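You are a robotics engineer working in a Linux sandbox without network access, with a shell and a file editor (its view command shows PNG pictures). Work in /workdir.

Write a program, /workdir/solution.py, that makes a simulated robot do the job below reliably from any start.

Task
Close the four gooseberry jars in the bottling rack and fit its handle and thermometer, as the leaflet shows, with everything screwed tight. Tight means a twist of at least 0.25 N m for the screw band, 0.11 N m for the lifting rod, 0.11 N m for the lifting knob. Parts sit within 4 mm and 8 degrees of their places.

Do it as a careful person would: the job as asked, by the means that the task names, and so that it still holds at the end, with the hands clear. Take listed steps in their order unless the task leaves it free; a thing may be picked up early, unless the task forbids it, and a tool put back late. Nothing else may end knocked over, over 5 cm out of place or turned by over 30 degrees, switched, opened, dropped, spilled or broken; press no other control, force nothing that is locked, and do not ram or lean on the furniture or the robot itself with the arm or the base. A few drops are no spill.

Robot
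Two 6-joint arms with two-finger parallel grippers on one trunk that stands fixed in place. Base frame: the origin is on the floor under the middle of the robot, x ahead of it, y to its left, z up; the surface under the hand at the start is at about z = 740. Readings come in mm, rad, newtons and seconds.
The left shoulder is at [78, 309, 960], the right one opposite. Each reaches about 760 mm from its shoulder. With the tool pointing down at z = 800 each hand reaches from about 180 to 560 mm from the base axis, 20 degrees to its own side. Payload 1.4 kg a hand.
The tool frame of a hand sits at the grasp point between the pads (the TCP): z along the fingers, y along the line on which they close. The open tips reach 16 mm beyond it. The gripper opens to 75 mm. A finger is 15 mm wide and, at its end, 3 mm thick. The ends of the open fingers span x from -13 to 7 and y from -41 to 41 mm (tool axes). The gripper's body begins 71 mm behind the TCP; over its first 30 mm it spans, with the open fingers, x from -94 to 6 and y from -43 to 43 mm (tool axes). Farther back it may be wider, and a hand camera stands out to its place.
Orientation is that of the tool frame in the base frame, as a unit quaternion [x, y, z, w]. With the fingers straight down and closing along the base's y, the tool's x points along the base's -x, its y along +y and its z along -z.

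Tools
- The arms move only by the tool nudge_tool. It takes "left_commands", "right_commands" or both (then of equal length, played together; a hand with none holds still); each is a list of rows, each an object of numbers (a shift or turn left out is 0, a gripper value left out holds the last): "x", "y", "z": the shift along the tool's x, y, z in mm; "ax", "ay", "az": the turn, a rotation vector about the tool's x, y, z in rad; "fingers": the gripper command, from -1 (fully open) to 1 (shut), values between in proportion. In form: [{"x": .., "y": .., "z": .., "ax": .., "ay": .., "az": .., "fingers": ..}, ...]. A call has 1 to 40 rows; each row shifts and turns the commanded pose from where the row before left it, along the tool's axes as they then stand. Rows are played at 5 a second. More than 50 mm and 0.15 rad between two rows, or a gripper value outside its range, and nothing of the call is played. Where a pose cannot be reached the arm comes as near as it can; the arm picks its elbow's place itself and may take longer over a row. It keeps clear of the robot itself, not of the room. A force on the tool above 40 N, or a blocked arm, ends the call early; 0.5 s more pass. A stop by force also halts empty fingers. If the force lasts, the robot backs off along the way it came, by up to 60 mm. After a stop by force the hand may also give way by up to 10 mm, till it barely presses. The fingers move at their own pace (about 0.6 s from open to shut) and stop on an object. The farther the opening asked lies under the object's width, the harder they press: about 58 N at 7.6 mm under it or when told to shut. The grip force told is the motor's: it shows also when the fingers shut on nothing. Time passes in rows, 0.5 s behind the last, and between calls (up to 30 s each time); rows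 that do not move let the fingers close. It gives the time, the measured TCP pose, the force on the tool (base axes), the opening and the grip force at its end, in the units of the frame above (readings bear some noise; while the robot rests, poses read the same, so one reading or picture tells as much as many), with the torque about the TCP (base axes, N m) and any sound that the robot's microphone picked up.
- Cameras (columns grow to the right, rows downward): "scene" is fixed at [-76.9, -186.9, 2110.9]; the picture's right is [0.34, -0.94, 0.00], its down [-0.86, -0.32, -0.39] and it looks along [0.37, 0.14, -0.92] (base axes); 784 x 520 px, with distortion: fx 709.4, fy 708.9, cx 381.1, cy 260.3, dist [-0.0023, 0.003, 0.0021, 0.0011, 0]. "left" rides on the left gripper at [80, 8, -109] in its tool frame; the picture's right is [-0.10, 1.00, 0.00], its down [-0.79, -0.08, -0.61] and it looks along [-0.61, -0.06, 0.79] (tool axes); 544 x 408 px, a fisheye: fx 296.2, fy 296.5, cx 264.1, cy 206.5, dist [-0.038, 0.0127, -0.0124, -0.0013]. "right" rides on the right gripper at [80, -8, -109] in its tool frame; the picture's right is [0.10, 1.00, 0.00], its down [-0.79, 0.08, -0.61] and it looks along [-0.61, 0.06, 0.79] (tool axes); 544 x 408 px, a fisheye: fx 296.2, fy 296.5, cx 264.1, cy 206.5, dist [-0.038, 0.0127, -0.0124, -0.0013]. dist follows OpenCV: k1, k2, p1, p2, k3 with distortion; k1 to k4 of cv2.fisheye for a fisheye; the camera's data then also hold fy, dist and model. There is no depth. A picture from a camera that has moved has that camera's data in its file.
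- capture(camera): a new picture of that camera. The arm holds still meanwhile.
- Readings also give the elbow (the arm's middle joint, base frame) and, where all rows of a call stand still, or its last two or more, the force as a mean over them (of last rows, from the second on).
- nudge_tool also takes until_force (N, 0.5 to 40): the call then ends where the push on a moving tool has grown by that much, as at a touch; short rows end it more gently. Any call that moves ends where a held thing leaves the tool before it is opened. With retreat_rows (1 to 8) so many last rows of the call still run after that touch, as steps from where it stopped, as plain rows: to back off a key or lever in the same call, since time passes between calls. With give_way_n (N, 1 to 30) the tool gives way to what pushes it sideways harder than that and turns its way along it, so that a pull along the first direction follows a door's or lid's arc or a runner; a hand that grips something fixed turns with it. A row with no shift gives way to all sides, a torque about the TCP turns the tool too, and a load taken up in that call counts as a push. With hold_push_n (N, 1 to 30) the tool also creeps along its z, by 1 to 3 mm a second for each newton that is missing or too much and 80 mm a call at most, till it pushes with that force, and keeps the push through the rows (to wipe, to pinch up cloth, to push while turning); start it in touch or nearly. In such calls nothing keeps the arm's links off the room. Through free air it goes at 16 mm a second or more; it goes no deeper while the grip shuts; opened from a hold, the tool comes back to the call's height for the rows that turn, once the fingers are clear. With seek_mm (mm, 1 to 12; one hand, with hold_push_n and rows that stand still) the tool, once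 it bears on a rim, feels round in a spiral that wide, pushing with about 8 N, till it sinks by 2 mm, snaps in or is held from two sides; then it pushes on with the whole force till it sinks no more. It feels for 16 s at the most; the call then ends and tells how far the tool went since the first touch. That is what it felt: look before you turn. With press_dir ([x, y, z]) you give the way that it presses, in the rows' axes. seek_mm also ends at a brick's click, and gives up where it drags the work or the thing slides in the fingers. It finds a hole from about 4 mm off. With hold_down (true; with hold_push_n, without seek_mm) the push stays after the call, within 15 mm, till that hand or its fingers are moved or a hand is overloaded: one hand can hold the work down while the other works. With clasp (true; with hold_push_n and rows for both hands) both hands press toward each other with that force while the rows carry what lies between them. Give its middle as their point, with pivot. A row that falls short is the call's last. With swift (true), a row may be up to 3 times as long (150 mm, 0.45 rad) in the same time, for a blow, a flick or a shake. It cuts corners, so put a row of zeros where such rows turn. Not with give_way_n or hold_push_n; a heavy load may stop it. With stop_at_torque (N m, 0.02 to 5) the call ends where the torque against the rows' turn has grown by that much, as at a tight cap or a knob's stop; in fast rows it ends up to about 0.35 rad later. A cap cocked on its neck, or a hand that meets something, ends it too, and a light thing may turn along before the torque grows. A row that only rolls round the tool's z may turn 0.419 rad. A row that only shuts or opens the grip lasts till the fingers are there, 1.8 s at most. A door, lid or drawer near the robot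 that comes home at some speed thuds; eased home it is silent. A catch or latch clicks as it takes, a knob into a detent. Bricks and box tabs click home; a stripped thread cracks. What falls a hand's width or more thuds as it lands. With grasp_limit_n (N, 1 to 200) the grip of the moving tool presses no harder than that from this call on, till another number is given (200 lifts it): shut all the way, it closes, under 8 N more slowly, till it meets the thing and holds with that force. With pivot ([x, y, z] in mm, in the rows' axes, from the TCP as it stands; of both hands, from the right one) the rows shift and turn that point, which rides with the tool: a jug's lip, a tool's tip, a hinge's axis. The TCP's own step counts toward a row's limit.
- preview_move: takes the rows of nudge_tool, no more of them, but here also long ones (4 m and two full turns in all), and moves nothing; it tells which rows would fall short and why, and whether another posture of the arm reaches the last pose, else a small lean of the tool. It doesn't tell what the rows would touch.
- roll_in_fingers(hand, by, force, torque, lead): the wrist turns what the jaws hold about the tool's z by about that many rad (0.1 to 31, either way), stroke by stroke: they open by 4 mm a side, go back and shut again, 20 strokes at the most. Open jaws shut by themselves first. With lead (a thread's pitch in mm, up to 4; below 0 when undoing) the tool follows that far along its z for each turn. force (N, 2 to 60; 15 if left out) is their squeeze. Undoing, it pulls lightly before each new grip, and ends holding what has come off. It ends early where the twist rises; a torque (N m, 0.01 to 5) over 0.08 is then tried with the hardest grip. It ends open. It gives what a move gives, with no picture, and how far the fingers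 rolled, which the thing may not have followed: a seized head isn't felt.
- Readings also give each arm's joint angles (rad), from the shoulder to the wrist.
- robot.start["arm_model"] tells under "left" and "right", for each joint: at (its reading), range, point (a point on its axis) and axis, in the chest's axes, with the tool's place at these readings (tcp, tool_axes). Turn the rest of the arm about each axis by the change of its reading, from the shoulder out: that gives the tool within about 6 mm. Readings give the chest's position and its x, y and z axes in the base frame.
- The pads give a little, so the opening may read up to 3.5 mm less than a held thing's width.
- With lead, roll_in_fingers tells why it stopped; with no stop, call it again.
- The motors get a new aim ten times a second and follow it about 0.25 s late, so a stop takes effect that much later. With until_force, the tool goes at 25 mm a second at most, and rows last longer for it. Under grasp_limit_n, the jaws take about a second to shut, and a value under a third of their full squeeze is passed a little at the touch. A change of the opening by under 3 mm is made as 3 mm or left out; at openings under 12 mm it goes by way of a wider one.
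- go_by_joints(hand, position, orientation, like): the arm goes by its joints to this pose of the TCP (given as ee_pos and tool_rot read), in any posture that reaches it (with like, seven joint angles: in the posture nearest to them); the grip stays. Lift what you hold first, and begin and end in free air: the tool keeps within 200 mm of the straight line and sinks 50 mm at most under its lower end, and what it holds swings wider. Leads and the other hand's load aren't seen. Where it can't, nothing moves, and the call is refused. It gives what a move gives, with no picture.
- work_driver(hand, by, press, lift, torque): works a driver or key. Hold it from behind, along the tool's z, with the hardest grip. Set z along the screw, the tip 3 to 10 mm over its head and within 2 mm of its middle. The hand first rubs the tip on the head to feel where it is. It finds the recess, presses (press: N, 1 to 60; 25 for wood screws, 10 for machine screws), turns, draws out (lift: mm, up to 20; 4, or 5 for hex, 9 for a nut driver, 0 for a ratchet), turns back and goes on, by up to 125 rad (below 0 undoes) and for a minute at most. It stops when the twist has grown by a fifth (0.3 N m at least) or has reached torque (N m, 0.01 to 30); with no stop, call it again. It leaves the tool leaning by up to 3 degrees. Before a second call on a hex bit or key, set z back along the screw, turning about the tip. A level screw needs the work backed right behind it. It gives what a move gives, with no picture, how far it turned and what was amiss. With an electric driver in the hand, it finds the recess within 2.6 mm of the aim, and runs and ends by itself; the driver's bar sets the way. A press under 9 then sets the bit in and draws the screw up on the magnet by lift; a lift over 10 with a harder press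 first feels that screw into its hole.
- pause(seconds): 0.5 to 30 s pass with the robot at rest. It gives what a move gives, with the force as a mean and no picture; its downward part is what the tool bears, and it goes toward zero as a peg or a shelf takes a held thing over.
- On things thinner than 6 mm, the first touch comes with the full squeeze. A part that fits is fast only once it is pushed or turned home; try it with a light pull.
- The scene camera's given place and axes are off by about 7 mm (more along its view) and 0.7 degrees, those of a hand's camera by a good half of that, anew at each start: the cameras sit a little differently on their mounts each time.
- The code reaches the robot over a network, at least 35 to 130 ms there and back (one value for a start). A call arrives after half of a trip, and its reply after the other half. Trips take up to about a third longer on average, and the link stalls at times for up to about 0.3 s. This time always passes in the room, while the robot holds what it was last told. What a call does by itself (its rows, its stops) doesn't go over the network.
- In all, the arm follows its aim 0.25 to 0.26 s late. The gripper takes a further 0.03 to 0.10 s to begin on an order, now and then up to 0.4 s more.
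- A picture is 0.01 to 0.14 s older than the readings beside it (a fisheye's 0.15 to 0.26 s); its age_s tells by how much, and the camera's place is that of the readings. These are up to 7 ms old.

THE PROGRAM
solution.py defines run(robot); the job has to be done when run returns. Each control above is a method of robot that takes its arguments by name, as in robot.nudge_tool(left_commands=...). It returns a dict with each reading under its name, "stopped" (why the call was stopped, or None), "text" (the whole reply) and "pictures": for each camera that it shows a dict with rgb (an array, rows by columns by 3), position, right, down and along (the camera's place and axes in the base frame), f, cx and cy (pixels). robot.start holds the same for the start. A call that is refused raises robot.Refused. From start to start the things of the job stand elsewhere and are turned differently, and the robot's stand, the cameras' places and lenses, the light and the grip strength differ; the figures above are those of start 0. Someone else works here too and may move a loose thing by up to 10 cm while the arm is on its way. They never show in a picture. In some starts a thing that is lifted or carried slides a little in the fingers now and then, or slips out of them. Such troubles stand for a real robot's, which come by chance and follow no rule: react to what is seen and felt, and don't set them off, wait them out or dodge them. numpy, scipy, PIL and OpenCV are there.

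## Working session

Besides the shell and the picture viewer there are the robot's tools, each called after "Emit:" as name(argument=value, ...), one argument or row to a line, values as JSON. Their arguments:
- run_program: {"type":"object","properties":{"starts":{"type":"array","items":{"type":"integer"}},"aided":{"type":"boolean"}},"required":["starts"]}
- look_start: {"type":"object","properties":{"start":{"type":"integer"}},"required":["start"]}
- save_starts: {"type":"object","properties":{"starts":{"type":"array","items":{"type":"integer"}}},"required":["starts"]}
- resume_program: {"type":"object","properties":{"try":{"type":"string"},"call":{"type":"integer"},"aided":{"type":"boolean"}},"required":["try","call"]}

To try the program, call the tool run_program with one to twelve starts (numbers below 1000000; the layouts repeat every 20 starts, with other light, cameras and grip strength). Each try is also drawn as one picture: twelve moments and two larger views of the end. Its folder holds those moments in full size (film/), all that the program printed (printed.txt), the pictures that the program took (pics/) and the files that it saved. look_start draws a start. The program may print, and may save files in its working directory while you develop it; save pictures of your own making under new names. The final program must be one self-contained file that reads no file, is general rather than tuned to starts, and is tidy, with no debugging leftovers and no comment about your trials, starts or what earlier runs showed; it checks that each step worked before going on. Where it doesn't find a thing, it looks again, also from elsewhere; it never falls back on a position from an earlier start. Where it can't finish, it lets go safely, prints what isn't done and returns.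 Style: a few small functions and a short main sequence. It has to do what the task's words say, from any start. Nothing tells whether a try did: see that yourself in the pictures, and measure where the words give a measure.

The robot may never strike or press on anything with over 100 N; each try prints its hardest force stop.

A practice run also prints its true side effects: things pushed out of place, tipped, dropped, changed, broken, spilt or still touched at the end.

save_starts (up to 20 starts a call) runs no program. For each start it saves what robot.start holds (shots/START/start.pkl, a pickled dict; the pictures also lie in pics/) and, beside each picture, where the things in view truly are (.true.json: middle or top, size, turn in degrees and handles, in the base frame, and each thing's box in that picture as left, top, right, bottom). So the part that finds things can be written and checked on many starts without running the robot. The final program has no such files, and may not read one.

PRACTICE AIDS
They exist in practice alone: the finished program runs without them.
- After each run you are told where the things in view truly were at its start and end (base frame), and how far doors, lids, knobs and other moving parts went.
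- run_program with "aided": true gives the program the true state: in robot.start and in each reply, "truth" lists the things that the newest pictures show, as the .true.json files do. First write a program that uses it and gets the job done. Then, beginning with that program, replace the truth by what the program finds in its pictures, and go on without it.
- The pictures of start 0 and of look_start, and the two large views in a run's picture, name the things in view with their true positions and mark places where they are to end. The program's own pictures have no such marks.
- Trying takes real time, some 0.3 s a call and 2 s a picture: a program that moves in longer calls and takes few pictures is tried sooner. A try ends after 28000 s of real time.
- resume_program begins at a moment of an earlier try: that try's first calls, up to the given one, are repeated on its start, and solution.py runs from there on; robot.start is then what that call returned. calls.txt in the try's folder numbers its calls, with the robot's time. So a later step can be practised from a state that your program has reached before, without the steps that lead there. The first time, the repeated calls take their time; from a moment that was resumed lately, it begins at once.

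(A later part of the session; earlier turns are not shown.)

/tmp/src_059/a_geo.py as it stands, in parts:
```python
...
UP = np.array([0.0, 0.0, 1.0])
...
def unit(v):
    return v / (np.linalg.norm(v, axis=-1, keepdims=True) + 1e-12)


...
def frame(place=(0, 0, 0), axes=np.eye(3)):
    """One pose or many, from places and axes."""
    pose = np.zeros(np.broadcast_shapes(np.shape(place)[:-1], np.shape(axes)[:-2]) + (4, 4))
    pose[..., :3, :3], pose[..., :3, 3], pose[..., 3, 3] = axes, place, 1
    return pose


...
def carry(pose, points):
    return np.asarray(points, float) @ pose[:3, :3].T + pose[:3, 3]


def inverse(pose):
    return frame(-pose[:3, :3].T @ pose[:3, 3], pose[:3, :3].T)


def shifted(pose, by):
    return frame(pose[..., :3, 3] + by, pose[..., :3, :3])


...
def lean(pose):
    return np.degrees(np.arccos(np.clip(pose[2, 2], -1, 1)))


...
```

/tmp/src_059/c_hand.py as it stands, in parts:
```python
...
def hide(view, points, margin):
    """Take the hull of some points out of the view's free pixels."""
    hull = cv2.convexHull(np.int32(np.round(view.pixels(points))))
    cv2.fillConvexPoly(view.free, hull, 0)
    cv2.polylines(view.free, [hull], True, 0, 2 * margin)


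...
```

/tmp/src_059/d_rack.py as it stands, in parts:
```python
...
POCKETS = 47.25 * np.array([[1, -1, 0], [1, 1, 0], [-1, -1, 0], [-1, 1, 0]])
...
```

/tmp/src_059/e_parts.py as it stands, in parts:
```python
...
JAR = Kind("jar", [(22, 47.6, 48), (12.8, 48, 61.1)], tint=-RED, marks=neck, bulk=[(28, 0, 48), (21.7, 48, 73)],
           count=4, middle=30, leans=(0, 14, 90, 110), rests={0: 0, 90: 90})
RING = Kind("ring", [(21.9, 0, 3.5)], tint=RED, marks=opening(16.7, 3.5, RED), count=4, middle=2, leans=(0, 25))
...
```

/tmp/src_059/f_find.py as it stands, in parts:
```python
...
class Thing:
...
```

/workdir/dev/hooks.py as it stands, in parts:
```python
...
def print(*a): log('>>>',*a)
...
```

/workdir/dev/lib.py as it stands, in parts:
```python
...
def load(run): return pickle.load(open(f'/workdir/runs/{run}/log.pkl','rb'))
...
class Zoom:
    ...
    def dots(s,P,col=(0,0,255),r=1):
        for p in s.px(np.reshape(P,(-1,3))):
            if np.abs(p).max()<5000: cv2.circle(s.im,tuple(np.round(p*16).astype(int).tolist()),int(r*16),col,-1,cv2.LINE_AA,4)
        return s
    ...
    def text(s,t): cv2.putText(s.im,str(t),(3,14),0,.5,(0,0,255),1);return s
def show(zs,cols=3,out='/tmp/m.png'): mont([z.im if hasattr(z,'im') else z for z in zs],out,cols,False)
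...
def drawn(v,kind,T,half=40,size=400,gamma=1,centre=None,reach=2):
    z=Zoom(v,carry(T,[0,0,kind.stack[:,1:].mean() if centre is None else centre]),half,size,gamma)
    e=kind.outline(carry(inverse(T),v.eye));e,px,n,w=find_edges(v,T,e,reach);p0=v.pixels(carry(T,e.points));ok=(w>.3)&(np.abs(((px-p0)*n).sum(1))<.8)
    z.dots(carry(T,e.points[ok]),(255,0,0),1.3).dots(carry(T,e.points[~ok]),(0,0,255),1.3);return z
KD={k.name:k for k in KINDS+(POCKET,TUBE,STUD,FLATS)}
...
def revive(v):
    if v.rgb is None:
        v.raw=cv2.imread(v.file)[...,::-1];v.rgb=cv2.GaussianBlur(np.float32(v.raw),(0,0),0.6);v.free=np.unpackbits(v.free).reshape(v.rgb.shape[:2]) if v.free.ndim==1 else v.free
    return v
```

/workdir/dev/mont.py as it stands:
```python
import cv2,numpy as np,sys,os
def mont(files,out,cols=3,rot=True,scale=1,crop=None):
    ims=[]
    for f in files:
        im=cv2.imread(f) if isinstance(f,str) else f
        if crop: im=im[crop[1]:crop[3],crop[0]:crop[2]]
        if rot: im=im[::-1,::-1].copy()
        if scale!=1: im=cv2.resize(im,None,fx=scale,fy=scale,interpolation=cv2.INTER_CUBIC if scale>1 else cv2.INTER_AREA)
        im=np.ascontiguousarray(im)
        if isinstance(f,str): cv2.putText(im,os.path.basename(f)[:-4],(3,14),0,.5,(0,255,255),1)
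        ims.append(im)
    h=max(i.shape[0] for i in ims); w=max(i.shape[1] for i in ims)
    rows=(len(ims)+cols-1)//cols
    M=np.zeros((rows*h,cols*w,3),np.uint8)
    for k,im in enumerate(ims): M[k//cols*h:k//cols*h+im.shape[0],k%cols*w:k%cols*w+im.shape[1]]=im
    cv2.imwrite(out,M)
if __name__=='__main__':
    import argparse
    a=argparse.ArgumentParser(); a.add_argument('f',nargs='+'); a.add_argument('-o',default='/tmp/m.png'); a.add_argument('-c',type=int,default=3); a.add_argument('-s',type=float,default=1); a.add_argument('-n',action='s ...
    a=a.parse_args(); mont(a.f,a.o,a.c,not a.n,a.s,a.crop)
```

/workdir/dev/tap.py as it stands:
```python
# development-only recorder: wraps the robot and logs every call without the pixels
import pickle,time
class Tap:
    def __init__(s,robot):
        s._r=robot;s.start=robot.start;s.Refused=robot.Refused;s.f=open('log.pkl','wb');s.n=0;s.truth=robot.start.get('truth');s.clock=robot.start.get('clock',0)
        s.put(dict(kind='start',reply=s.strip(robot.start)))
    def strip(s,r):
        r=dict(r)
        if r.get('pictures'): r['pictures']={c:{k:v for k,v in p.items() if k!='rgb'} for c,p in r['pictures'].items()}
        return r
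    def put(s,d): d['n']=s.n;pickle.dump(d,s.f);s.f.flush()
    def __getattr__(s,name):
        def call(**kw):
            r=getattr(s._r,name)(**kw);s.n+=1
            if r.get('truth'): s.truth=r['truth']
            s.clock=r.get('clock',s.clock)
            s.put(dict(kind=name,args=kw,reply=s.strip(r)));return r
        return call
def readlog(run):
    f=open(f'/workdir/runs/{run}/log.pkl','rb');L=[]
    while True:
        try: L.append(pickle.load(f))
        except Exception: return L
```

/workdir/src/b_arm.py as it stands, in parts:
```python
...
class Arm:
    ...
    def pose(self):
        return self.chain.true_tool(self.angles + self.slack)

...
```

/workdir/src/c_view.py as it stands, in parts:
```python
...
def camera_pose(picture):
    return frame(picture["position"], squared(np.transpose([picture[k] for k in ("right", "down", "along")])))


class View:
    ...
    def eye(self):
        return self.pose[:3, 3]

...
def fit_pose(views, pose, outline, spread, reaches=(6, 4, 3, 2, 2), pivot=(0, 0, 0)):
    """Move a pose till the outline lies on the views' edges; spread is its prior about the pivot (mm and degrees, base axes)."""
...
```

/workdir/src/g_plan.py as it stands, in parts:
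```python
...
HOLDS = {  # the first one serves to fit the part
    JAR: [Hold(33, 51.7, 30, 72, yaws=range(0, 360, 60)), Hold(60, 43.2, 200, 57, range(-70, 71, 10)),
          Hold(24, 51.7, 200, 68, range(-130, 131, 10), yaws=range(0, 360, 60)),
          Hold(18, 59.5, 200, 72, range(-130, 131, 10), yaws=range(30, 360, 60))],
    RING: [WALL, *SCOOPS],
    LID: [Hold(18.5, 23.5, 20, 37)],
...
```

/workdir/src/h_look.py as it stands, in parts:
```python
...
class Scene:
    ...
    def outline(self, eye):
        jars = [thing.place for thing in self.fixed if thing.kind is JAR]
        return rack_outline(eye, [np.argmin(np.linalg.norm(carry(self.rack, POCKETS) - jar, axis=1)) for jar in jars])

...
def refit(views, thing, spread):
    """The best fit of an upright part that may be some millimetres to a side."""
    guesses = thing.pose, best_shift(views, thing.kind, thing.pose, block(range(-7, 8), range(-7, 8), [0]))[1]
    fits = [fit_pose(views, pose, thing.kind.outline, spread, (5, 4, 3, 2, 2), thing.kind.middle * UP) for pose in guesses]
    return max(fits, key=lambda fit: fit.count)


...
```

```bash
cd /workdir; cat src/f_find.py; cat dev/hooks.py; cat /tmp/a.py
```

```text
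# ---------------------------------------------------------------- finding the parts

def doubled(directions):
    x, y = np.moveaxis(directions, -1, 0)
    return np.stack([x * x - y * y, 2 * x * y], -1)


def grain(colours, sharpness=0):
    """The direction of the edges in a picture as a doubled angle, up to 1 in size."""
    slopes = np.stack([cv2.Sobel(np.log(colours + 20), -1, 1 - k, k) / 8 for k in (0, 1)], 3)
    angles = doubled(slopes).sum(2)
    size = np.linalg.norm(angles, axis=2) + 1e-9
    return angles * ((size / maximum_filter(size, 3)) ** sharpness / (size + 0.0015))[..., None]


def hues(view, pixels):
    """How much redder and how much bluer than the view's wood some pixels are."""
    wood = view.pixels(table_grid(20, TABLE, view.eye * [0, 1, 0] + [480, 0, 0], (150, 200)))
    ratios = [np.log(view.colours(p) + 12) @ np.float32([[1, 0], [-1, -1], [0, 1]]) for p in (pixels, wood[view.shows(wood)])]
    return np.moveaxis(ratios[0] - np.median(ratios[1], 0), -1, 0) if len(ratios[1]) else np.zeros((2, *pixels.shape[:-1]))


def roundness(view, pixels):
    return grain(view.colours(pixels))


def greenness(view, pixels):
    red, blue = hues(view, pixels)
    return (np.clip((-red - 0.45 * blue - 0.08) / 0.15, 0, 1) * (red > -0.24))[..., None]


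def redness(view, pixels):
    return np.clip(hues(view, pixels)[0] - 0.4, 0, 0.5)[..., None]


def steepness(view, pixels):
    colours = cv2.GaussianBlur(np.log(view.colours(pixels) + 20), (0, 0), 2.2)
    return np.sqrt(sum(cv2.Sobel(colours, -1, 1 - k, k) ** 2 for k in (0, 1)).sum(2, keepdims=True))


def mosaic(views, cue, height):
    """A grid over the table at a height, and what the views together show of a cue there."""
    grid = table_grid(2, TABLE + height, (470, 0), (270, 680))
    total, weight = 0, 0.3
    for view in views:
        pixels = view.pixels(grid)
        trust = cv2.erode(np.float32(view.shows(pixels)), None, iterations=5 if cue is steepness else 1)
        trust = trust * (300 / np.linalg.norm(grid - view.eye, axis=2)) ** 3
        total, weight = total + trust[..., None] * cue(view, pixels), weight + trust
    return grid, total / weight[..., None]


def places(views, cue, height, inner, outer):
    """Places at a height where the views agree on a cue between two radii, the plainest first."""
    grid, shown = mosaic(views, cue, height)
    around = table_grid(2, 0, (0, 0), (outer, outer))[..., 1::-1]
    radius = np.linalg.norm(around, axis=2, keepdims=True)
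    kernel = (radius >= inner) * (radius <= outer) / (radius + 4)
    kernel = kernel / kernel.sum() * (doubled(unit(around)) if cue is roundness else 1)
    score = sum(cv2.filter2D(shown[..., k], -1, kernel[..., k]) for k in range(shown.shape[2]))
    peaks = (score == maximum_filter(score, outer + 1)) & (score > 0.01)
    return sorted(zip(score[peaks], grid[peaks]), key=lambda peak: -peak[0])[:60]


def plain_spots(views):
    """Places in front of the robot round which no edge of a board or of anything else shows."""
    grid, shown = mosaic(views, steepness, 5)
    edges = cv2.dilate(np.float32(shown), cv2.getStructuringElement(cv2.MORPH_ELLIPSE, (35, 35)))[::10, ::10]
    spots = grid[::10, ::10]
    near = (np.abs(spots[..., 0] - 420) < 150) & (np.abs(spots[..., 1]) < 480)
    return spots[near & (edges < np.percentile(edges[near], 25))]


def tint_at(views, place):
    """How much redder and bluer a place is than what lies around it."""
    rings = [place + np.vstack([r * compass(24) for r in radii]) for radii in ((7, 13, 17, 19), (36, 46, 56))]
    return np.mean([hues(v, v.pixels(rings[0])).mean(1) - np.median(hues(v, v.pixels(rings[1])), 1) for v in views], 0)


def nearest_views(views, place, count):
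    around = place + 25 * compass(6)
    showing = [view for view in views if view.shows(view.pixels(around)).sum() > 4]
    return sorted(showing, key=lambda view: np.linalg.norm(view.eye - place))[:count]


def crowding(points, normals):
    """How many edge points lie along with each one; edges that fall together in a picture count once."""
    apart = points[:, None] - points
    return np.exp(-(apart * normals).sum(2) ** 2 / 4 - (apart ** 2).sum(2) / 25).sum(1)


def rim_of(pixels, count=40):
    """Evenly spaced pixels round the hull of some others."""
    corners = cv2.convexHull(np.float32(pixels))[:, 0]
    corners = np.vstack([corners, corners[:1]])
    lengths = np.r_[0, np.cumsum(np.linalg.norm(np.diff(corners, axis=0), axis=1))]
    return np.stack([np.interp(np.arange(count) / count * lengths[-1], lengths, side) for side in corners.T], 1)


CONTENTS = [np.vstack([(radius + grown) * compass(12) + (z + grown * end) * UP for radius, z, end in ((22, 4, -1), (22, 48, 1), (13, 61, 1))])
            for grown in (-4, 4)]


def green_contrast(view, pose, moves):
    """How much greener a view is just inside the outline of a jar's contents than just outside, for some moves in pixels."""
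    inside, outside = (sample(view.green, rim_of(view.pixels(carry(pose, points))) + moves[:, :, None]).mean(2) for points in CONTENTS)
    return inside - 0.7 * outside


def slide(views, kind, pose, shifts=np.zeros((1, 3)), every=1):
    """How well the views show a part at a pose, for each of some shifts; a view may be 2 mm out."""
    total = np.zeros(len(shifts))
    for view in views:
        edges = kind.outline(carry(inverse(pose), view.eye))[::every]
        middle = carry(pose, edges.points.mean(0))
        pitch = max(view.focal[0] / np.linalg.norm(middle - view.eye), 0.8)
        moves = (view.pixels(middle + shifts) - view.pixels(middle)) / pitch
        half = np.ceil(np.abs(moves).max(0)) + 2
        grid = pitch * table_grid(1, 0, (0, 0), half)[..., :2]
        pixels, normals = edges.drawn(view, pose)
        weights = np.minimum(2.8 / crowding(pixels / pitch, normals), every) / kind.size
        scores = np.tensordot(sample(view.grain, pixels + grid[:, :, None]), doubled(normals) * weights[:, None])
        scores -= 0.12 * view.shows(pixels) @ weights
        if kind is JAR:
            scores += 0.25 * green_contrast(view, pose, grid)
        total = total + sample(np.float32(maximum_filter(scores, 3)), (moves + half)[:, ::-1])
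    return total / max(len(views), 1)


def likeness(views, kind, pose):
    return slide(views, kind, pose)[0]


def plainness(views, kind, pose):
    """How sure it is that the views show a part at a pose: its edges run the right way and lie in the right place."""
    share = fit_pose(views, pose, kind.outline, [0.3] * 6, (2,), kind.middle * UP).share
    return np.sqrt(max(likeness(views, kind, pose), 0) * share)


def attitudes(lean, lying=40):
    """Ways to stand or lie with this lean."""
    count = 1 if lean % 180 == 0 else lying if 45 < lean < 135 else 10
    return [spin(360 * i / count) @ turn([np.radians(lean), 0, 0]) for i in range(count)]


def resting(kind, axes, place, level):
    """The part's pose with its blob over a place and its lowest point on a level."""
    pose = frame(place - axes @ (kind.middle * UP), axes)
    return shifted(pose, (level - carry(pose, kind.hull)[:, 2].min()) * UP)


SHIFTS = block(np.arange(-14, 15, 2), np.arange(-14, 15, 2), np.arange(-12, 17, 2))
SMALL_SHIFTS = block(*[range(-4, 5, 2)] * 3)
STANDING = [2, 2, 0.5, 0.01, 0.01, 0.01]


def levelled(views, kind, poses):
    """Where a part nearly stands on the table, a board or a puck: its poses, fitted anew as standing there."""
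    standing = {}
    for pose, level in itertools.product(poses, (TABLE, BOARD, PUCK_TOP)[:3 if kind is RING else 2]):
        if abs(level - pose[2, 3]) < 9 and lean(pose) < 35:
            standing.setdefault(level, resting(kind, spin(heading(pose)), carry(pose, kind.middle * UP), level))
    return [fit_pose(views, pose, kind.outline, STANDING, (5, 4, 3, 2, 2)).pose for pose in standing.values()]


def best_shift(views, kind, pose, shifts):
    """The best score and pose of a part among some shifts of a pose."""
    scores = slide(views, kind, pose, shifts, 2)
    return scores.max(), shifted(pose, shifts[scores.argmax()])


def best_of(trials):
    return max(trials, key=lambda trial: trial[0])


def tipped(views, kind, pose):
    """A part's pose, tipped about its middle step by step while the views show it better."""
    best, middle = best_shift(views, kind, pose, SMALL_SHIFTS), frame(kind.bulk[-1, 2] / 2 * UP)
    for step in np.array([11, 11, 11, 5, 5]) * min(1, 70 / kind.bulk[-1, 2]):
        tips = [best[1] @ middle @ frame(axes=turn(np.radians(step) * axis)) @ inverse(middle) for axis in compass(4)]
        best = best_of([best] + [best_shift(views, kind, tip, SMALL_SHIFTS) for tip in tips])
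    return best[1]


def best_match(views, kind, poses):
    """The best score and pose of a part near any of some poses; standing level is the likeliest."""
    ranked = [pose for _, pose in sorted((best_shift(views, kind, pose, SHIFTS) for pose in poses), key=lambda trial: -trial[0])]
    leans = [round(lean(pose)) for pose in ranked]
    best = [pose for index, pose in enumerate(ranked) if index < 3 or leans[index] not in leans[:index]]
    poses = [fit_pose(views, tipped(views, kind, pose), kind.outline, [4, 4, 4, 8, 8, 8], (5, 4, 3, 2), kind.middle * UP).pose for pose in best]
    trials = [(plainness(views, kind, pose), pose) for pose in poses + levelled(views, kind, sorted(best + poses, key=lean))]
    return max(trials, key=lambda trial: trial[0] * (1.22 if lean(trial[1]) < 0.1 else 1))


def starts(kind, place, level=TABLE + 8):
    """The ways in which a part may rest at a place."""
    return [resting(kind, axes, place, level) for lean in kind.leans for axes in attitudes(lean)]


class Thing:
    def __init__(self, kind, pose):
        self.kind, self.pose = kind, pose

    @property
    def place(self):
        return carry(self.pose, self.kind.middle * UP)

    @property
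    def top(self):
        return carry(self.pose, self.kind.hull)[:, 2].max()

    def covers(self, points):
        """How far points are outside the part (below 0: inside)."""
        local = carry(inverse(self.pose), points)[..., None, :]
        radius, bottom, top = self.kind.bulk.T
        out, over = np.hypot(local[..., 0], local[..., 1]) - radius, np.abs(local[..., 2] - (bottom + top) / 2) - (top - bottom) / 2
        return (np.hypot(np.maximum(out, 0), np.maximum(over, 0)) + np.minimum(np.maximum(out, over), 0)).min(-1)


LOW = (roundness, 24, 8, 28)
SEARCHES = {  # where to look, how many places to try, and the limits of the tint there
    RING: (LOW, 6, (0.05, -0.2), (1, 1)),
    LID: (LOW, 6, (-1, -0.12), (-0.07, 1)),
    BAND: (LOW, 7, (-0.1, -1), (1, 0.08)),
    JAR: ((greenness, 35, 0, 24), 6, (-1, -1), (0.15, 0.03)),
    THERMOMETER: ((redness, 143, 0, 10), 2, (-9, -9), (9, 9)),
    ROD: ((roundness, 118, 3, 12), 6, (-9, -9), (9, 9)),
    KNOB: (LOW, 10, (-0.08, -0.4), (0.3, 0.12))}


STANDS = {RING: (PUCK, PUCK_TOP), THERMOMETER: (HOLDER, BOARD)}


def in_rack(rack, place):
    return np.abs(carry(inverse(rack), place)[:2]).max() < 88


def find_things(views, rack, wanted, taken, ruled_out):
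    """The wanted number of each kind, as far as the views show them away from the rack, places taken and false finds."""
    maps, things = functools.cache(lambda cue: places(views, *cue)), []

    def vacant(kind, place):
        others = [other for other in things + taken if other.kind is not STANDS.get(kind, [None])[0]]
        near = [np.hypot(*(place - other.place)[:2]) < other.kind.bulk[:, 0].max() + 12 for other in others]
        near += [np.hypot(*(place - other.place)[:2]) < 12 for other in ruled_out if other.kind is kind]
        return not in_rack(rack, place) and not any(near)

    def lacking(kind):
        return sum(thing.kind is kind for thing in things) < wanted[kind]

    def accept(thing):
        if lacking(thing.kind) and vacant(thing.kind, thing.place):
            things.append(thing)

    for kind, (cue, tries, low, high) in SEARCHES.items():
        trials = []
        for strength, place in maps(cue) if wanted[kind] else []:
            near = nearest_views(views, place, 8) if vacant(kind, place) else []
            if near and np.all((low < tint_at(near, place)) & (tint_at(near, place) < high)):
                score, pose = best_match(near[:5], kind, starts(kind, place))
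                trials.append((score + strength / 2, Thing(kind, pose)))
                if score > 0.36:
                    accept(trials[-1][1])
            if len(trials) == tries or not lacking(kind):
                break
        for _, thing in sorted(trials, key=lambda trial: -trial[0]):
            accept(thing)
        taken = taken + [Thing(HOLDER, thing.pose) for thing in things if thing.kind is kind is THERMOMETER]
    return things
# ---- development tracing
import os,re,traceback,io
cv2.setNumThreads(1)
np.set_printoptions(precision=1,suppress=True,linewidth=200)
TAP=None;SCENE=None;LASTFIT=[]
START=int(re.search(r'start(\d+)',os.getcwd()).group(1)) if 'start' in os.getcwd() else -1
TRACE=open('trace.txt','w') if START>=0 else None
def log(*a): _print(f'{TAP.n:4d} {TAP.clock:5.0f}',*a,flush=True,file=TRACE)
import builtins;_print=builtins.print
def print(*a): log('>>>',*a)
def dg(a,b): g=gap(a,b);return f'{g[:3]}{np.degrees(g[3:])}'
def hook(f):
    name=f.__name__.rstrip('_');orig=globals()[name];globals()[name]=lambda *a,**k:f(orig,*a,**k)
_look=Arm.look
def _look2(self):
    v=_look(self);v.n=TAP.n
    TAP.put(dict(kind='view',side=self.side,pose=v.pose,tool=v.tool,angles=v.angles,width=float(self.width),errors=self.chain.errors,mount=self.chain.true_mount(),tag=traceback.extract_stack()[-2].name))
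    return v
Arm.look=_look2
_send=Arm.send
def _send2(self,rows,**o):
    r=_send(self,rows,**o);t=self.reply['text']
    extra=[l for l in t.split('\n') if 'sound' in l]
    if extra or not r and 'torque grew' not in t: log('   !',self.side,self.reply['stopped'],extra,[l[:150] for l in t.split('\n') if 'reach' in l],self.pose[:3,3])
    return r
Arm.send=_send2
def note(what,**k): TAP.put(dict(kind='note',what=what,**k))
def truth(kind,place):
    l=[t for t in TAP.truth or [] if kind.name in t['name'] and np.hypot(*(np.array(t['centre'][:2])-place[:2]))<30]
    return ' '.join(f"truth{t['centre']}{t['foot_top_z'][0]} y{t['yaw']} t{t['tilt']}" for t in l)
@hook
def fit_pose_(o,*a,**k):
    f=o(*a,**k);LASTFIT.append(f);del LASTFIT[:-10];return f
@hook
def get_bearings_(o,s):
    o(s);log('rack',s.rack[:2,3],round(heading(s.rack),1),'cpu',round(time.process_time()),' '.join(f'{t.kind.name[:3]}({t.place[0]:.0f},{t.place[1]:.0f},{lean(t.pose):.0f})' for t in s.loose))
LASTMATCH=[]
@hook
def best_match_(o,V,*a):
    r=o(V,*a);LASTMATCH[:]=[[v.n for v in V],round(float(r[0]),2),r[1][:3,3],round(lean(r[1]))];return r
@hook
def take_stock_(o,s,V):
    n=len(s.loose);o(s,V)
    if n: log('STOCK',' '.join(f'{t.kind.name[:3]}({t.place[0]:.0f},{t.place[1]:.0f},{lean(t.pose):.0f})' for t in s.loose[n:]))
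@hook
def put_down_(o,s,arm,end):
    t=arm.load;o(s,arm,end);log('  PUT DOWN',t.kind.name,t.place,f'lean {lean(t.pose):.0f}')
@hook
def inspect_(o,s,arm,t):
    p=t.place;n=TAP.n
    try: V=o(s,arm,t)
    except Trouble: note('inspect',part=t.kind.name,pose=t.pose,ok=False,views=LASTMATCH[0]);log('inspect FAIL',t.kind.name,p,LASTMATCH[1:],truth(t.kind,p));raise
    note('inspect',part=t.kind.name,pose=t.pose,ok=True,views=[v.n for v in V])
    log('inspect',t.kind.name,arm.side[0],t.pose[:3,3],f'lean {lean(t.pose):.1f} yaw {wrapped(heading(t.pose),60):.0f} moved',t.place-p,f'score {LASTMATCH[1]} elbow {V[0].angles[2]:.2f} {V[1].angles[2]:.2f}',truth(t.kind,t.place));return V
@hook
def refine_(o,V,t,*a,**k):
    p=t.pose@frame(t.kind.middle*UP);r=o(V,t,*a,**k);note('refine',part=t.kind.name,pose=t.pose,views=[v.n for v in V],by=traceback.extract_stack()[-3].name,score=r)
    log('  refine',dg(p,t.pose@frame(t.kind.middle*UP)),f'score {r:.2f} share {LASTFIT[-1].share:.2f}',truth(t.kind,t.place));return r
@hook
def reach_for_(o,s,arm,t,hold,grasp,V):
    o(s,arm,t,hold,grasp,V);log('  at',arm.side[0],f'pitch {180-lean(grasp):.0f}',dg(t.pose@grasp,arm.pose),'F',arm.force)
@hook
def let_go_(o,arm,hold):
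    if not arm.load: log('  let go w',arm.width)
    o(arm,hold)
@hook
def take_(o,s,leg,t,V):
    log('  leg',leg.arm.side[0],'hold',HOLDS[t.kind].index(leg.hold),f'cost {leg.cost:.1f} to',leg.end[:3,3]);o(s,leg,t,V)
@hook
def check_load_(o,arm,*a):
    P=frame(arm.hold.height*UP);h=arm.held
    try: v=o(arm,*a)
    except Trouble: log('  load lost w',arm.width);raise
    note('load',part=arm.load.kind.name,pose=arm.load.pose,views=[v.n],held=arm.held)
    log('  load w',arm.width,'pad',carry(arm.held,arm.hold.height*UP),dg(h@P,arm.held@P),f'share {LASTFIT[-1].share:.2f}',truth(arm.load.kind,arm.load.place));return v
@hook
def aim_at_(o,s,V,seat):
    o(s,V,seat);note('aim',part=seat.base.kind.name,pose=shifted(seat.base.pose,seat.shift),views=[v.n for v in V]);log('  aim',seat.pose[:3,3],seat.shift,f'share {LASTFIT[-1].share:.2f}')
PLAIN=[]
@hook
def plainness_(o,V,k,p):
    r=o(V,k,p);PLAIN[:]=[r,p,V];return r
@hook
def check_seated_(o,arm,t,*a):
    try: o(arm,t,*a)
    finally: note('seated',part=t.kind.name,pose=PLAIN[1],views=[v.n for v in PLAIN[2]],score=PLAIN[0]);log(f'  seated {PLAIN[0]:.2f}',(PLAIN[1]-t.pose)[:3,3],truth(t.kind,t.place))
_grip=Arm.grip
def _grip2(self,*a,**k):
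    _grip(self,*a,**k)
    if traceback.extract_stack()[-2].name=='centre_ring': log('  neck w',self.width)
Arm.grip=_grip2
@hook
def press_(o,arm,goal,h):
    m=gap(goal,arm.pose)[:3];r=o(arm,goal,h);log(f'   press {h:.0f} from',m,'to',gap(goal,arm.pose)[:3],'F',arm.force,'w',arm.width);return r
STROKES=[]
@hook
def stroke_(o,arm,poses,hold,tw):
    f=arm.follow;info=[]
    def follow(p,**k):
        z=arm.pose[2,3];r=f(p,**k)
        if 'stop_at_torque' in k: info.append(f'{arm.pose[2,3]-z:.1f}/{float(arm.torque[2]):.2f}')
        return r
    arm.follow=follow
    try: r=o(arm,poses,hold,tw)
    finally: del arm.follow
    STROKES.append(f"{r[0]:.0f}{'S' if r[1] else ''}:{info[0]}");return r
@hook
def tighten_(o,*a):
    del STROKES[:]
    try: return o(*a)
    finally: log('  strokes',' '.join(STROKES))
@hook
def widest_stroke_(o,*a):
    r=o(*a);log('  stroke',r[0].side[0],f'pitch {180-lean(r[1][0]):.0f} n {len(r[1])}');return r
@hook
def rack_moved_(o,s,v):
    r=o(s,v);f=LASTFIT[-1];log('  rack',dg(s.rack,f.pose),f'share {f.share:.2f} count {f.count:.0f}');return r
@hook
def find_rack_(o,s,arm):
    p=s.rack;o(s,arm);log('  RACK found',dg(p,s.rack),[round(f.share,2) for f in LASTFIT[-4:]])
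class Pick(pickle.Pickler):
    def persistent_id(s,x):
        if x is TAP: return 'tap'
        if isinstance(x,Kind): return 'kind:'+x.name
def state(s): return dict(rack=s.rack,spots=s.spots,loose=[(t.kind.name,t.pose) for t in s.loose],fixed=[(t.kind.name,t.pose) for t in s.fixed],arms={a.side:dict(errors=a.chain.errors,seat=a.chain.seat,sag=a.sag,way=a.way,slack=a.slack,aim=a.aim) for a in s.arms})
@hook
def install_(o,s,seat):
    note('state',part=seat.kind.name,**state(s));log('==',seat.kind.name,'cpu',round(time.process_time()))
    if seat.kind.name in SKIP.get(START,SKIP.get(None,())): return
    try: o(s,seat)
    except Trouble as e:
        log('FAILED',e)
        if not GO_ON: raise
SKIP={};GO_ON=True
@hook
def run_(o,robot):
    global TAP
    TAP=Tap(robot);o(TAP);log('end cpu',round(time.process_time()))
def restore(robot,run,n):
    """scene as it was at the state note of an earlier try"""
    global TAP
    L=readlog(run);d=[d for d in L if d['kind']=='note' and d['what']=='state' and d['n']==n][0]
    class R:
        start=L[0]['reply'];Refused=robot.Refused
        def __getattr__(s,k): return getattr(robot,k)
    TAP=Tap(R());s=Scene(TAP);K={k.name:k for k in globals().values() if isinstance(k,Kind)}
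    s.rack=d['rack'];s.spots=d['spots'];s.loose=[Thing(K[k],p) for k,p in d['loose']];s.fixed=[Thing(K[k],p) for k,p in d['fixed']]
    r=TAP.pause(seconds=.5)
    for a in s.arms:
        e=d['arms'][a.side];a.note(r);a.chain.errors=e['errors'];a.chain.seat=e['seat'];a.sag,a.way,a.slack,a.aim=e['sag'],e['way'],e['slack'],e['aim']
    return s
from lib import *
D=pickle.load(open('/tmp/aims.pkl','rb'));Z=[]
np.set_printoptions(precision=1)
class S(Scene):
    def __init__(s): pass
for part in('ring','lid','band'):
  out=[];k=0
  for x in D:
    if x['what']!='aim' or x['part']!=part: continue
    v=revive(x['view']);st=x['state'];LP=x['load']['pose'];hide(v,carry(LP,KD[part].hull),2)
    s=S();s.rack=st['rack'];s.fixed=[Thing(KD[k],p) for k,p in st['fixed'] if k in KD]
    P=frame(min(carry(st['rack'],POCKETS),key=lambda p:np.linalg.norm(p[:2]-x['pose'][:2,3]))+8*UP,s.rack[:3,:3])
    class seat: base=Thing(JAR,P) if part=='ring' else Thing(RING,shifted(P,70*UP))
    aim_at(s,[v],seat);Q=P[:3,3]+seat.shift
    J=[t for t in v.truth if 'jar' in t['name'] and np.hypot(*(np.array(t['centre'][:2])-P[:2,3]))<25];H=[t for t in v.truth if part in t['name'] and t['centre'][2]>845]
    if J and H:
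        mid={'ring':1.75,'lid':11,'band':10.5}[part]
        tr=(np.array(H[0]['centre'])-J[0]['centre']);lp=carry(LP,[0,0,mid]);A=unit(v.tool[:2,:2].T)
        out.append(np.r_[A@(tr-(lp-x['pose'][:3,3]))[:2],A@(tr-(lp-Q))[:2],(tr-(lp-Q))[2]+36])
        if np.abs(out[-1][2:4]).max()>2.6: print(' ',x['run'][-2:],x['n'],out[-1],seat.shift,f'pitch {180-lean(v.tool):.0f} elbow {v.angles[2]:.2f} lean {lean(LP):.1f}',H[0]['tilt'],carry(x['load']['held'],[0,0,HOLDS[KD[part]][0].height]))
    v.rgb=v.raw=None
  out=np.array(out);print(part,len(out),out.mean(0).round(2).tolist(),out.std(0).round(2).tolist())
```

```bash
cd /workdir; cat > /tmp/a.py <<'E'
from lib import *
D=pickle.load(open('/tmp/aims.pkl','rb'));Z=[]
np.set_printoptions(precision=1)
class S(Scene):
    def __init__(s): pass
def v0(s,v,b): return refit([v],b,[1.5,1.5,.4,.1,.1,.1]).pose
def v1(s,v,b): return refit([v],b,[2,2,2,.1,.1,.1]).pose
def rackfit(s,v,b,z=3,t=.1):
    fit=fit_pose([v],s.rack,s.outline,[3,3,z,t,t,.3],(6,5,4,3,2,2),pivot=carry(inverse(s.rack),b.pose[:3,3]))
    return fit.pose@inverse(s.rack)@b.pose if fit.share>.4 else b.pose
def v2(s,v,b): return rackfit(s,v,b)
def v3(s,v,b): return refit([v],Thing(b.kind,rackfit(s,v,b)),[1,1,.5,.1,.1,.1]).pose
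def v4(s,v,b):
    p=v1(s,v,b);return frame(p[:3,3]*.6+b.pose[:3,3]*.4,p[:3,:3])
def v5(s,v,b): return refit([v],b,[.5,.5,.5,.1,.1,.1]).pose
def nom(s,v,b): return b.pose
VS=[nom,v0,v1,v2,v3,v5]
for part in('ring','lid','band'):
  out=[];k=0
  for x in D:
    if x['what']!='aim' or x['part']!=part: continue
    v=revive(x['view']);st=x['state'];LP=x['load']['pose'];hide(v,carry(LP,KD[part].hull),2)
    s=S();s.rack=st['rack'];s.fixed=[Thing(KD[k],p) for k,p in st['fixed'] if k in KD]
    P=frame(min(carry(st['rack'],POCKETS),key=lambda p:np.linalg.norm(p[:2]-x['pose'][:2,3]))+8*UP,s.rack[:3,:3])
    base=Thing(JAR,P) if part=='ring' else Thing(RING,shifted(P,70*UP))
    J=[t for t in v.truth if 'jar' in t['name'] and np.hypot(*(np.array(t['centre'][:2])-P[:2,3]))<25];H=[t for t in v.truth if part in t['name'] and t['centre'][2]>845]
    if J and H:
        mid={'ring':1.75,'lid':11,'band':10.5}[part]
        tr=(np.array(H[0]['centre'])-J[0]['centre']);lp=carry(LP,[0,0,mid]);A=unit(v.tool[:2,:2].T)
        row=[]
        for f in VS:
            Q=P[:3,3]+(f(s,v,base)-base.pose)[:3,3]
            row.append(np.r_[A@(tr-(lp-Q))[:2],(tr-(lp-Q))[2]+36])
        out.append(row)
    v.rgb=v.raw=None
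  out=np.array(out);print(part,len(out))
  for i,f in enumerate(VS): print('  ',f.__name__,out[:,i].mean(0).round(2).tolist(),out[:,i].std(0).round(2).tolist(),np.abs(out[:,i]-out[:,i].mean(0)).max(0))
E
time dev/py /tmp/a.py
```

```text
ring 37
   nom [0.36, 0.59, 0.69] [1.21, 1.13, 1.31] [2.5 3.  4. ]
   v0 [0.28, 0.19, 0.67] [1.44, 0.66, 1.27] [5.8 1.6 3.9]
   v1 [0.07, 0.18, 0.43] [1.35, 0.66, 1.03] [6.2 1.7 4. ]
   v2 [0.47, 0.62, 0.63] [1.14, 1.17, 1.06] [3.1 3.1 4. ]
   v3 [0.05, 0.27, 0.64] [0.88, 0.73, 1.03] [2.8 2.  3.9]
   v5 [0.49, 0.2, 0.75] [1.53, 0.72, 1.32] [5.5 1.8 3.9]
lid 36
   nom [-0.48, -0.96, 0.22] [1.62, 1.57, 1.22] [5.2 3.8 2.6]
   v0 [1.14, -0.19, 0.18] [1.96, 0.58, 1.17] [6.5 1.4 2.8]
   v1 [0.79, -0.2, 0.09] [1.47, 0.6, 1.06] [4.7 1.4 2.7]
   v2 [-0.37, -0.45, -0.15] [1.44, 1.28, 1.25] [3.  2.9 3. ]
   v3 [0.92, -0.2, -0.18] [2.01, 0.61, 1.07] [7.5 1.4 2.7]
   v5 [1.12, -0.28, 0.15] [2.15, 0.63, 1.28] [6.5 1.6 3.3]
band 20
   nom [-0.34, 0.94, 0.8] [1.91, 1.1, 1.53] [5.  2.4 3.4]
   v0 [1.85, 0.46, 0.84] [2.83, 0.64, 1.5] [8.7 1.1 3.3]
   v1 [1.56, 0.42, 1.08] [2.09, 0.63, 1.29] [6.9 1.1 2.8]
   v2 [0.04, 0.75, 0.63] [1.87, 0.98, 1.46] [4.9 2.2 2.6]
   v3 [1.57, 0.41, 0.62] [2.21, 0.63, 1.54] [5.4 1.2 2.7]
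   v5 [2.01, 0.45, 1.01] [2.75, 0.78, 1.38] [7.7 1.4 2.9]
real	0m17.928s
user	0m16.865s
sys	0m0.617s
```

```bash
cd /workdir; cat dev/lib.py | head -80
```

```text
import os
os.environ.setdefault('OMP_NUM_THREADS','1');os.environ.setdefault('OPENBLAS_NUM_THREADS','1')
import glob,pickle,sys,json,time
for _f in sorted(glob.glob('/workdir/src/[a-y]_*.py')): exec(compile(open(_f).read(),_f,'exec'))
cv2.setNumThreads(1)
np.set_printoptions(precision=2,suppress=True,linewidth=200)
from mont import mont
from tap import Tap,readlog
def load(run): return pickle.load(open(f'/workdir/runs/{run}/log.pkl','rb'))
_look=Arm.look
def _look2(self):
    v=_look(self)
    if isinstance(self.robot,Tap):
        v.n=self.robot.n
        self.robot.put(dict(kind='view',side=self.side,pose=v.pose,tool=v.tool,angles=v.angles,width=float(self.width),errors=self.chain.errors,mount=self.chain.true_mount(),tag=getattr(self.robot,'tag','') if 'tag' in self.robot.__dict__ else ''))
    return v
Arm.look=_look2
def picfiles(run):
    return [f for f in sorted(glob.glob(f'/workdir/runs/{run}/pics/*.png'),key=lambda f:int(os.path.basename(f).split('_')[0])) if not os.path.basename(f).startswith('000')]
def views(run,L=None,only=None):
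    L=L or readlog(run);out=[];files=picfiles(run);k=-1;CH={h:Chain(L[0]['reply'],h) for h in('left','right')}
    ncap=sum(d['kind']=='capture' for d in L);files=files[len(files)-ncap:]
    for i,d in enumerate(L):
        if d['kind']=='capture': k+=1;c=d
        if d['kind']=='view' and (only is None or only(d)):
            p=dict(c['reply']['pictures'][d['side']]);assert d['side'] in files[k],(files[k],d['side'])
            p['rgb']=cv2.imread(files[k])[...,::-1]
            v=View(p,CH[d['side']],d['angles']);v.__dict__.update({k:d[k] for k in('pose','tool','angles','width','errors','tag','n','side','mount')});v.file=files[k];v.raw=p['rgb'];v.truth=c['reply'].get('truth');hide_hand(v,v.width);out.append(v)
    return out
def resumed(robot,run,upto=10**9):
    L=readlog(run);now=robot.start;print('resume keys',[k for k in now if not k.startswith(('left','right'))])
    robot=Tap(robot);robot.start=L[0]['reply'];A={h:Arm(robot,h) for h in('left','right')}
    robot.f.seek(0);robot.f.truncate();robot.put(L[0])
    for d in L:
        if d['n']>upto: break
        if d['kind']=='view': A[d['side']].chain.errors=d['errors']
    r=robot.pause(seconds=.5)
    for a in A.values(): a.note(r);a.aim=a.read
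    return robot,A,L
class Zoom:
    """upright pinhole crop of a view about a 3D point; half = half width in mm at the point"""
    def __init__(s,v,point,half=45,size=560,gamma=1,up=UP):
        point=np.asarray(point,float);z=unit(point-v.eye);x=np.cross(z,up)
        if np.linalg.norm(x)<.15: x=-v.pose[:3,0]-z*(z@-v.pose[:3,0])
        x=unit(x);y=np.cross(z,x);s.R=np.c_[x,y,z];s.eye=v.eye;s.f=size/2/half*np.linalg.norm(point-v.eye);s.c=size/2;s.v=v
        g=np.stack(np.meshgrid(np.arange(size),np.arange(size)),-1)
        px=v.pixels(s.eye+s.rays(g)*100)
        im=cv2.remap(np.ascontiguousarray(v.raw),np.float32(px),None,cv2.INTER_CUBIC)
        if gamma!=1: im=np.uint8(255*(im/255.)**gamma)
        s.im=np.ascontiguousarray(im[...,::-1])
    def rays(s,g):
        g=np.asarray(g,float);return unit(np.concatenate([(g-s.c)/s.f,np.ones(g.shape[:-1]+(1,))],-1))@s.R.T
    def px(s,P):
        l=(np.asarray(P,float)-s.eye)@s.R;return l[...,:2]/l[...,2:]*s.f+s.c
    def dots(s,P,col=(0,0,255),r=1):
        for p in s.px(np.reshape(P,(-1,3))):
            if np.abs(p).max()<5000: cv2.circle(s.im,tuple(np.round(p*16).astype(int).tolist()),int(r*16),col,-1,cv2.LINE_AA,4)
        return s
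    def ring(s,pose,r,z,col=(0,0,255),n=36): return s.dots(carry(pose,compass(n)*r+z*UP),col)
    def text(s,t): cv2.putText(s.im,str(t),(3,14),0,.5,(0,0,255),1);return s
def show(zs,cols=3,out='/tmp/m.png'): mont([z.im if hasattr(z,'im') else z for z in zs],out,cols,False)
def tri(eyes,rays):
    A=sum(np.eye(3)-np.outer(r,r) for r in rays);b=sum((np.eye(3)-np.outer(r,r))@e for e,r in zip(eyes,rays));P=np.linalg.solve(A,b)
    return P,[np.linalg.norm(np.cross(P-e,r)) for e,r in zip(eyes,rays)]
def drawn(v,kind,T,half=40,size=400,gamma=1,centre=None,reach=2):
    z=Zoom(v,carry(T,[0,0,kind.stack[:,1:].mean() if centre is None else centre]),half,size,gamma)
    e=kind.outline(carry(inverse(T),v.eye));e,px,n,w=find_edges(v,T,e,reach);p0=v.pixels(carry(T,e.points));ok=(w>.3)&(np.abs(((px-p0)*n).sum(1))<.8)
    z.dots(carry(T,e.points[ok]),(255,0,0),1.3).dots(carry(T,e.points[~ok]),(0,0,255),1.3);return z
KD={k.name:k for k in KINDS+(POCKET,TUBE,STUD,FLATS)}
def notes(run,what=None,part=None,L=None):
    return [d for d in L or readlog(run) if d['kind']=='note' and (what is None or d['what']==what) and (part is None or d.get('part')==part)]
def viewmap(run,L=None,ns=None):
    return {v.n:v for v in views(run,L,None if ns is None else (lambda d:d['n'] in ns))}
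def track(run,side,L=None):
    """list of (n, rows, aim poses, read pose, reply, args) per nudge of that arm"""
    L=L or readlog(run);rd=lambda r:frame(r[side+'_ee_pos'],Rotation.from_quat(r[side+'_tool_rot']).as_matrix());aim=rd(L[0]['reply']);out=[]
    for d in L:
        if d['kind']=='nudge_tool' and side+'_commands' in d['args']:
            aims=[aim]
            for row in d['args'][side+'_commands']:
```

```bash
cd /workdir; sed -n 80,120p dev/lib.py; cat > /tmp/c.py <<'E'
from lib import *
D=pickle.load(open('/tmp/aims.pkl','rb'));Z=[]
np.set_printoptions(precision=1)
class S(Scene):
    def __init__(s): pass
R=[]
for part in('lid','band'):
  for x in D:
    if x['what']!='aim' or x['part']!=part: continue
    v=revive(x['view']);st=x['state'];LP=x['load']['pose'];hide(v,carry(LP,KD[part].hull),2)
    s=S();s.rack=st['rack'];s.fixed=[Thing(KD[k],p) for k,p in st['fixed'] if k in KD]
    P=frame(min(carry(st['rack'],POCKETS),key=lambda p:np.linalg.norm(p[:2]-x['pose'][:2,3]))+8*UP,s.rack[:3,:3])
    base=Thing(RING,shifted(P,70*UP))
    J=[t for t in v.truth if 'jar' in t['name'] and np.hypot(*(np.array(t['centre'][:2])-P[:2,3]))<25];H=[t for t in v.truth if part in t['name'] and t['centre'][2]>845]
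    if J and H:
        mid={'ring':1.75,'lid':11,'band':10.5}[part]
        tr=(np.array(H[0]['centre'])-J[0]['centre']);lp=carry(LP,[0,0,mid]);A=unit(v.tool[:2,:2].T)
        f=refit([v],base,[2,2,2,.1,.1,.1]);Q=P[:3,3]+(f.pose-base.pose)[:3,3]
        e=np.r_[A@(tr-(lp-Q))[:2],(tr-(lp-Q))[2]+36]
        z=drawn(v,RING,f.pose,60,400);z.dots(carry(LP,KD[part].outline(carry(inverse(LP),v.eye)).points),(0,255,255),.8)
        R.append((abs(e[0]),z.text(f"{x['run'][-2:]} {part} {e} p{180-lean(v.tool):.0f} e{v.angles[2]:.2f} sh{f.share:.2f}").im))
    v.rgb=v.raw=None
R.sort(key=lambda r:-r[0]);show([r[1] for r in R[:9]+R[-3:]],4)
E
dev/py /tmp/c.py
```

```text
            for row in d['args'][side+'_commands']:
                s=[row.get(k,0) for k in ROW_KEYS];aim=aim@frame(s[:3],turn(s[3:]));aims.append(aim)
            r=d['reply'];out.append((d['n'],np.array(aims),rd(r),r,d['args']))
            if r['stopped'] or 'out of reach' in r['text']: aim=rd(r)
    return out
def revive(v):
    if v.rgb is None:
        v.raw=cv2.imread(v.file)[...,::-1];v.rgb=cv2.GaussianBlur(np.float32(v.raw),(0,0),0.6);v.free=np.unpackbits(v.free).reshape(v.rgb.shape[:2]) if v.free.ndim==1 else v.free
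    return v
```

View /tmp/m.png

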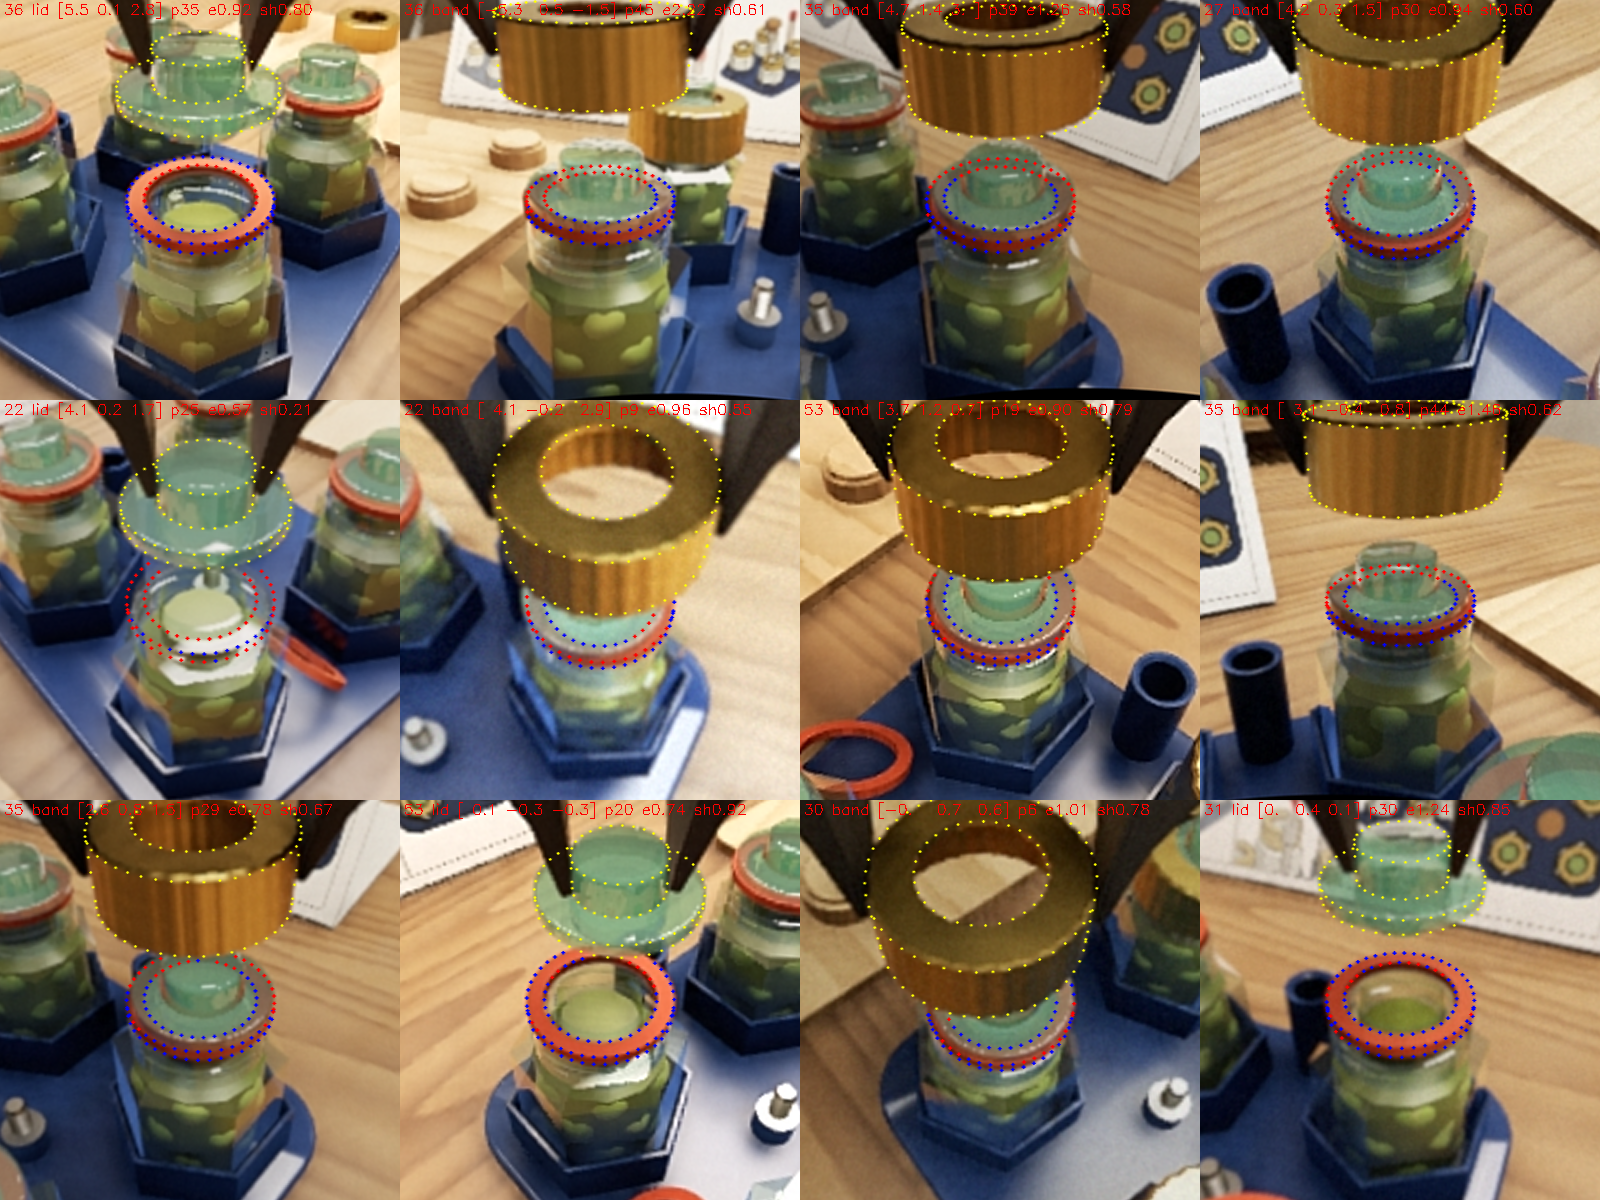

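```bash
cd /workdir; cat > /tmp/c.py <<'E'
from lib import *
D=pickle.load(open('/tmp/aims.pkl','rb'));Z=[]
np.set_printoptions(precision=1)
class S(Scene):
    def __init__(s): pass
R=[];LL={}
for part in('lid','band'):
  for x in D:
    if x['what']!='aim' or x['part']!=part: continue
    v=revive(x['view']);st=x['state'];LP=x['load']['pose'];hide(v,carry(LP,KD[part].hull),2)
    s=S();s.rack=st['rack'];s.fixed=[Thing(KD[k],p) for k,p in st['fixed'] if k in KD]
    P=frame(min(carry(st['rack'],POCKETS),key=lambda p:np.linalg.norm(p[:2]-x['pose'][:2,3]))+8*UP,s.rack[:3,:3])
    base=Thing(RING,shifted(P,70*UP))
    J=[t for t in v.truth if 'jar' in t['name'] and np.hypot(*(np.array(t['centre'][:2])-P[:2,3]))<25];H=[t for t in v.truth if part in t['name'] and t['centre'][2]>845]
    G=[t for t in v.truth if 'ring' in t['name'] and np.hypot(*(np.array(t['centre'][:2])-P[:2,3]))<25]
    if J and H and G:
        mid={'ring':1.75,'lid':11,'band':10.5}[part]
        tr=(np.array(H[0]['centre'])-J[0]['centre']);lp=carry(LP,[0,0,mid]);A=np.eye(3);A[:2,:2]=unit(v.tool[:2,:2].T)
        f=refit([v],base,[9,9,9,.1,.1,.1]);sh=(f.pose-base.pose)[:3,3]
        fit=fit_pose([v],s.rack,s.outline,[9,9,9,.1,.1,.3],(6,5,4,3,2,2),pivot=carry(inverse(s.rack),P[:3,3]));sr=(fit.pose@inverse(s.rack)@P-P)[:3,3]
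        e=A@(tr-(lp-P[:3,3]))+36*UP
        if x['run'] not in LL: LL[x['run']]={d['n']:d for d in readlog(x['run']) if 'reply' in d}
        L=LL[x['run']];c=L[v.n]['reply']['pictures'][v.side];r=L[v.n-1]['reply']
        mv=(camera_pose(c)@inverse(v.chain.mount))[:3,3]-r[v.side+'_ee_pos'] if v.side+'_ee_pos' in r else 0*UP
        R.append((abs((e+A@sh)[0]),f"{x['run'][-2:]} {v.n} {part} {v.side[0]} p{180-lean(v.tool):.0f} e{v.angles[2]:.2f} nom{e} ring{e+A@sh} {f.share:.2f} rack{e+A@sr} {fit.share:.2f} mv{A@mv} ringoff{A@(np.array(G[0]['centre'])-J[0]['centre']-36*UP)} held {carry(x['load']['held'],[0,0,HOLDS[KD[part]][0].height])}"))
    v.rgb=v.raw=None
R.sort(key=lambda r:-r[0])
for r in R[:22]+R[-4:]: print(r[1])
E
dev/py /tmp/c.py
```

```text
Traceback (most recent call last):
  File "/tmp/c.py", line 24, in <module>
    mv=(camera_pose(c)@inverse(v.chain.mount))[:3,3]-r[v.side+'_ee_pos'] if v.side+'_ee_pos' in r else 0*UP
                               ^^^^^^^^^^^^^
AttributeError: 'NoneType' object has no attribute 'mount'
```

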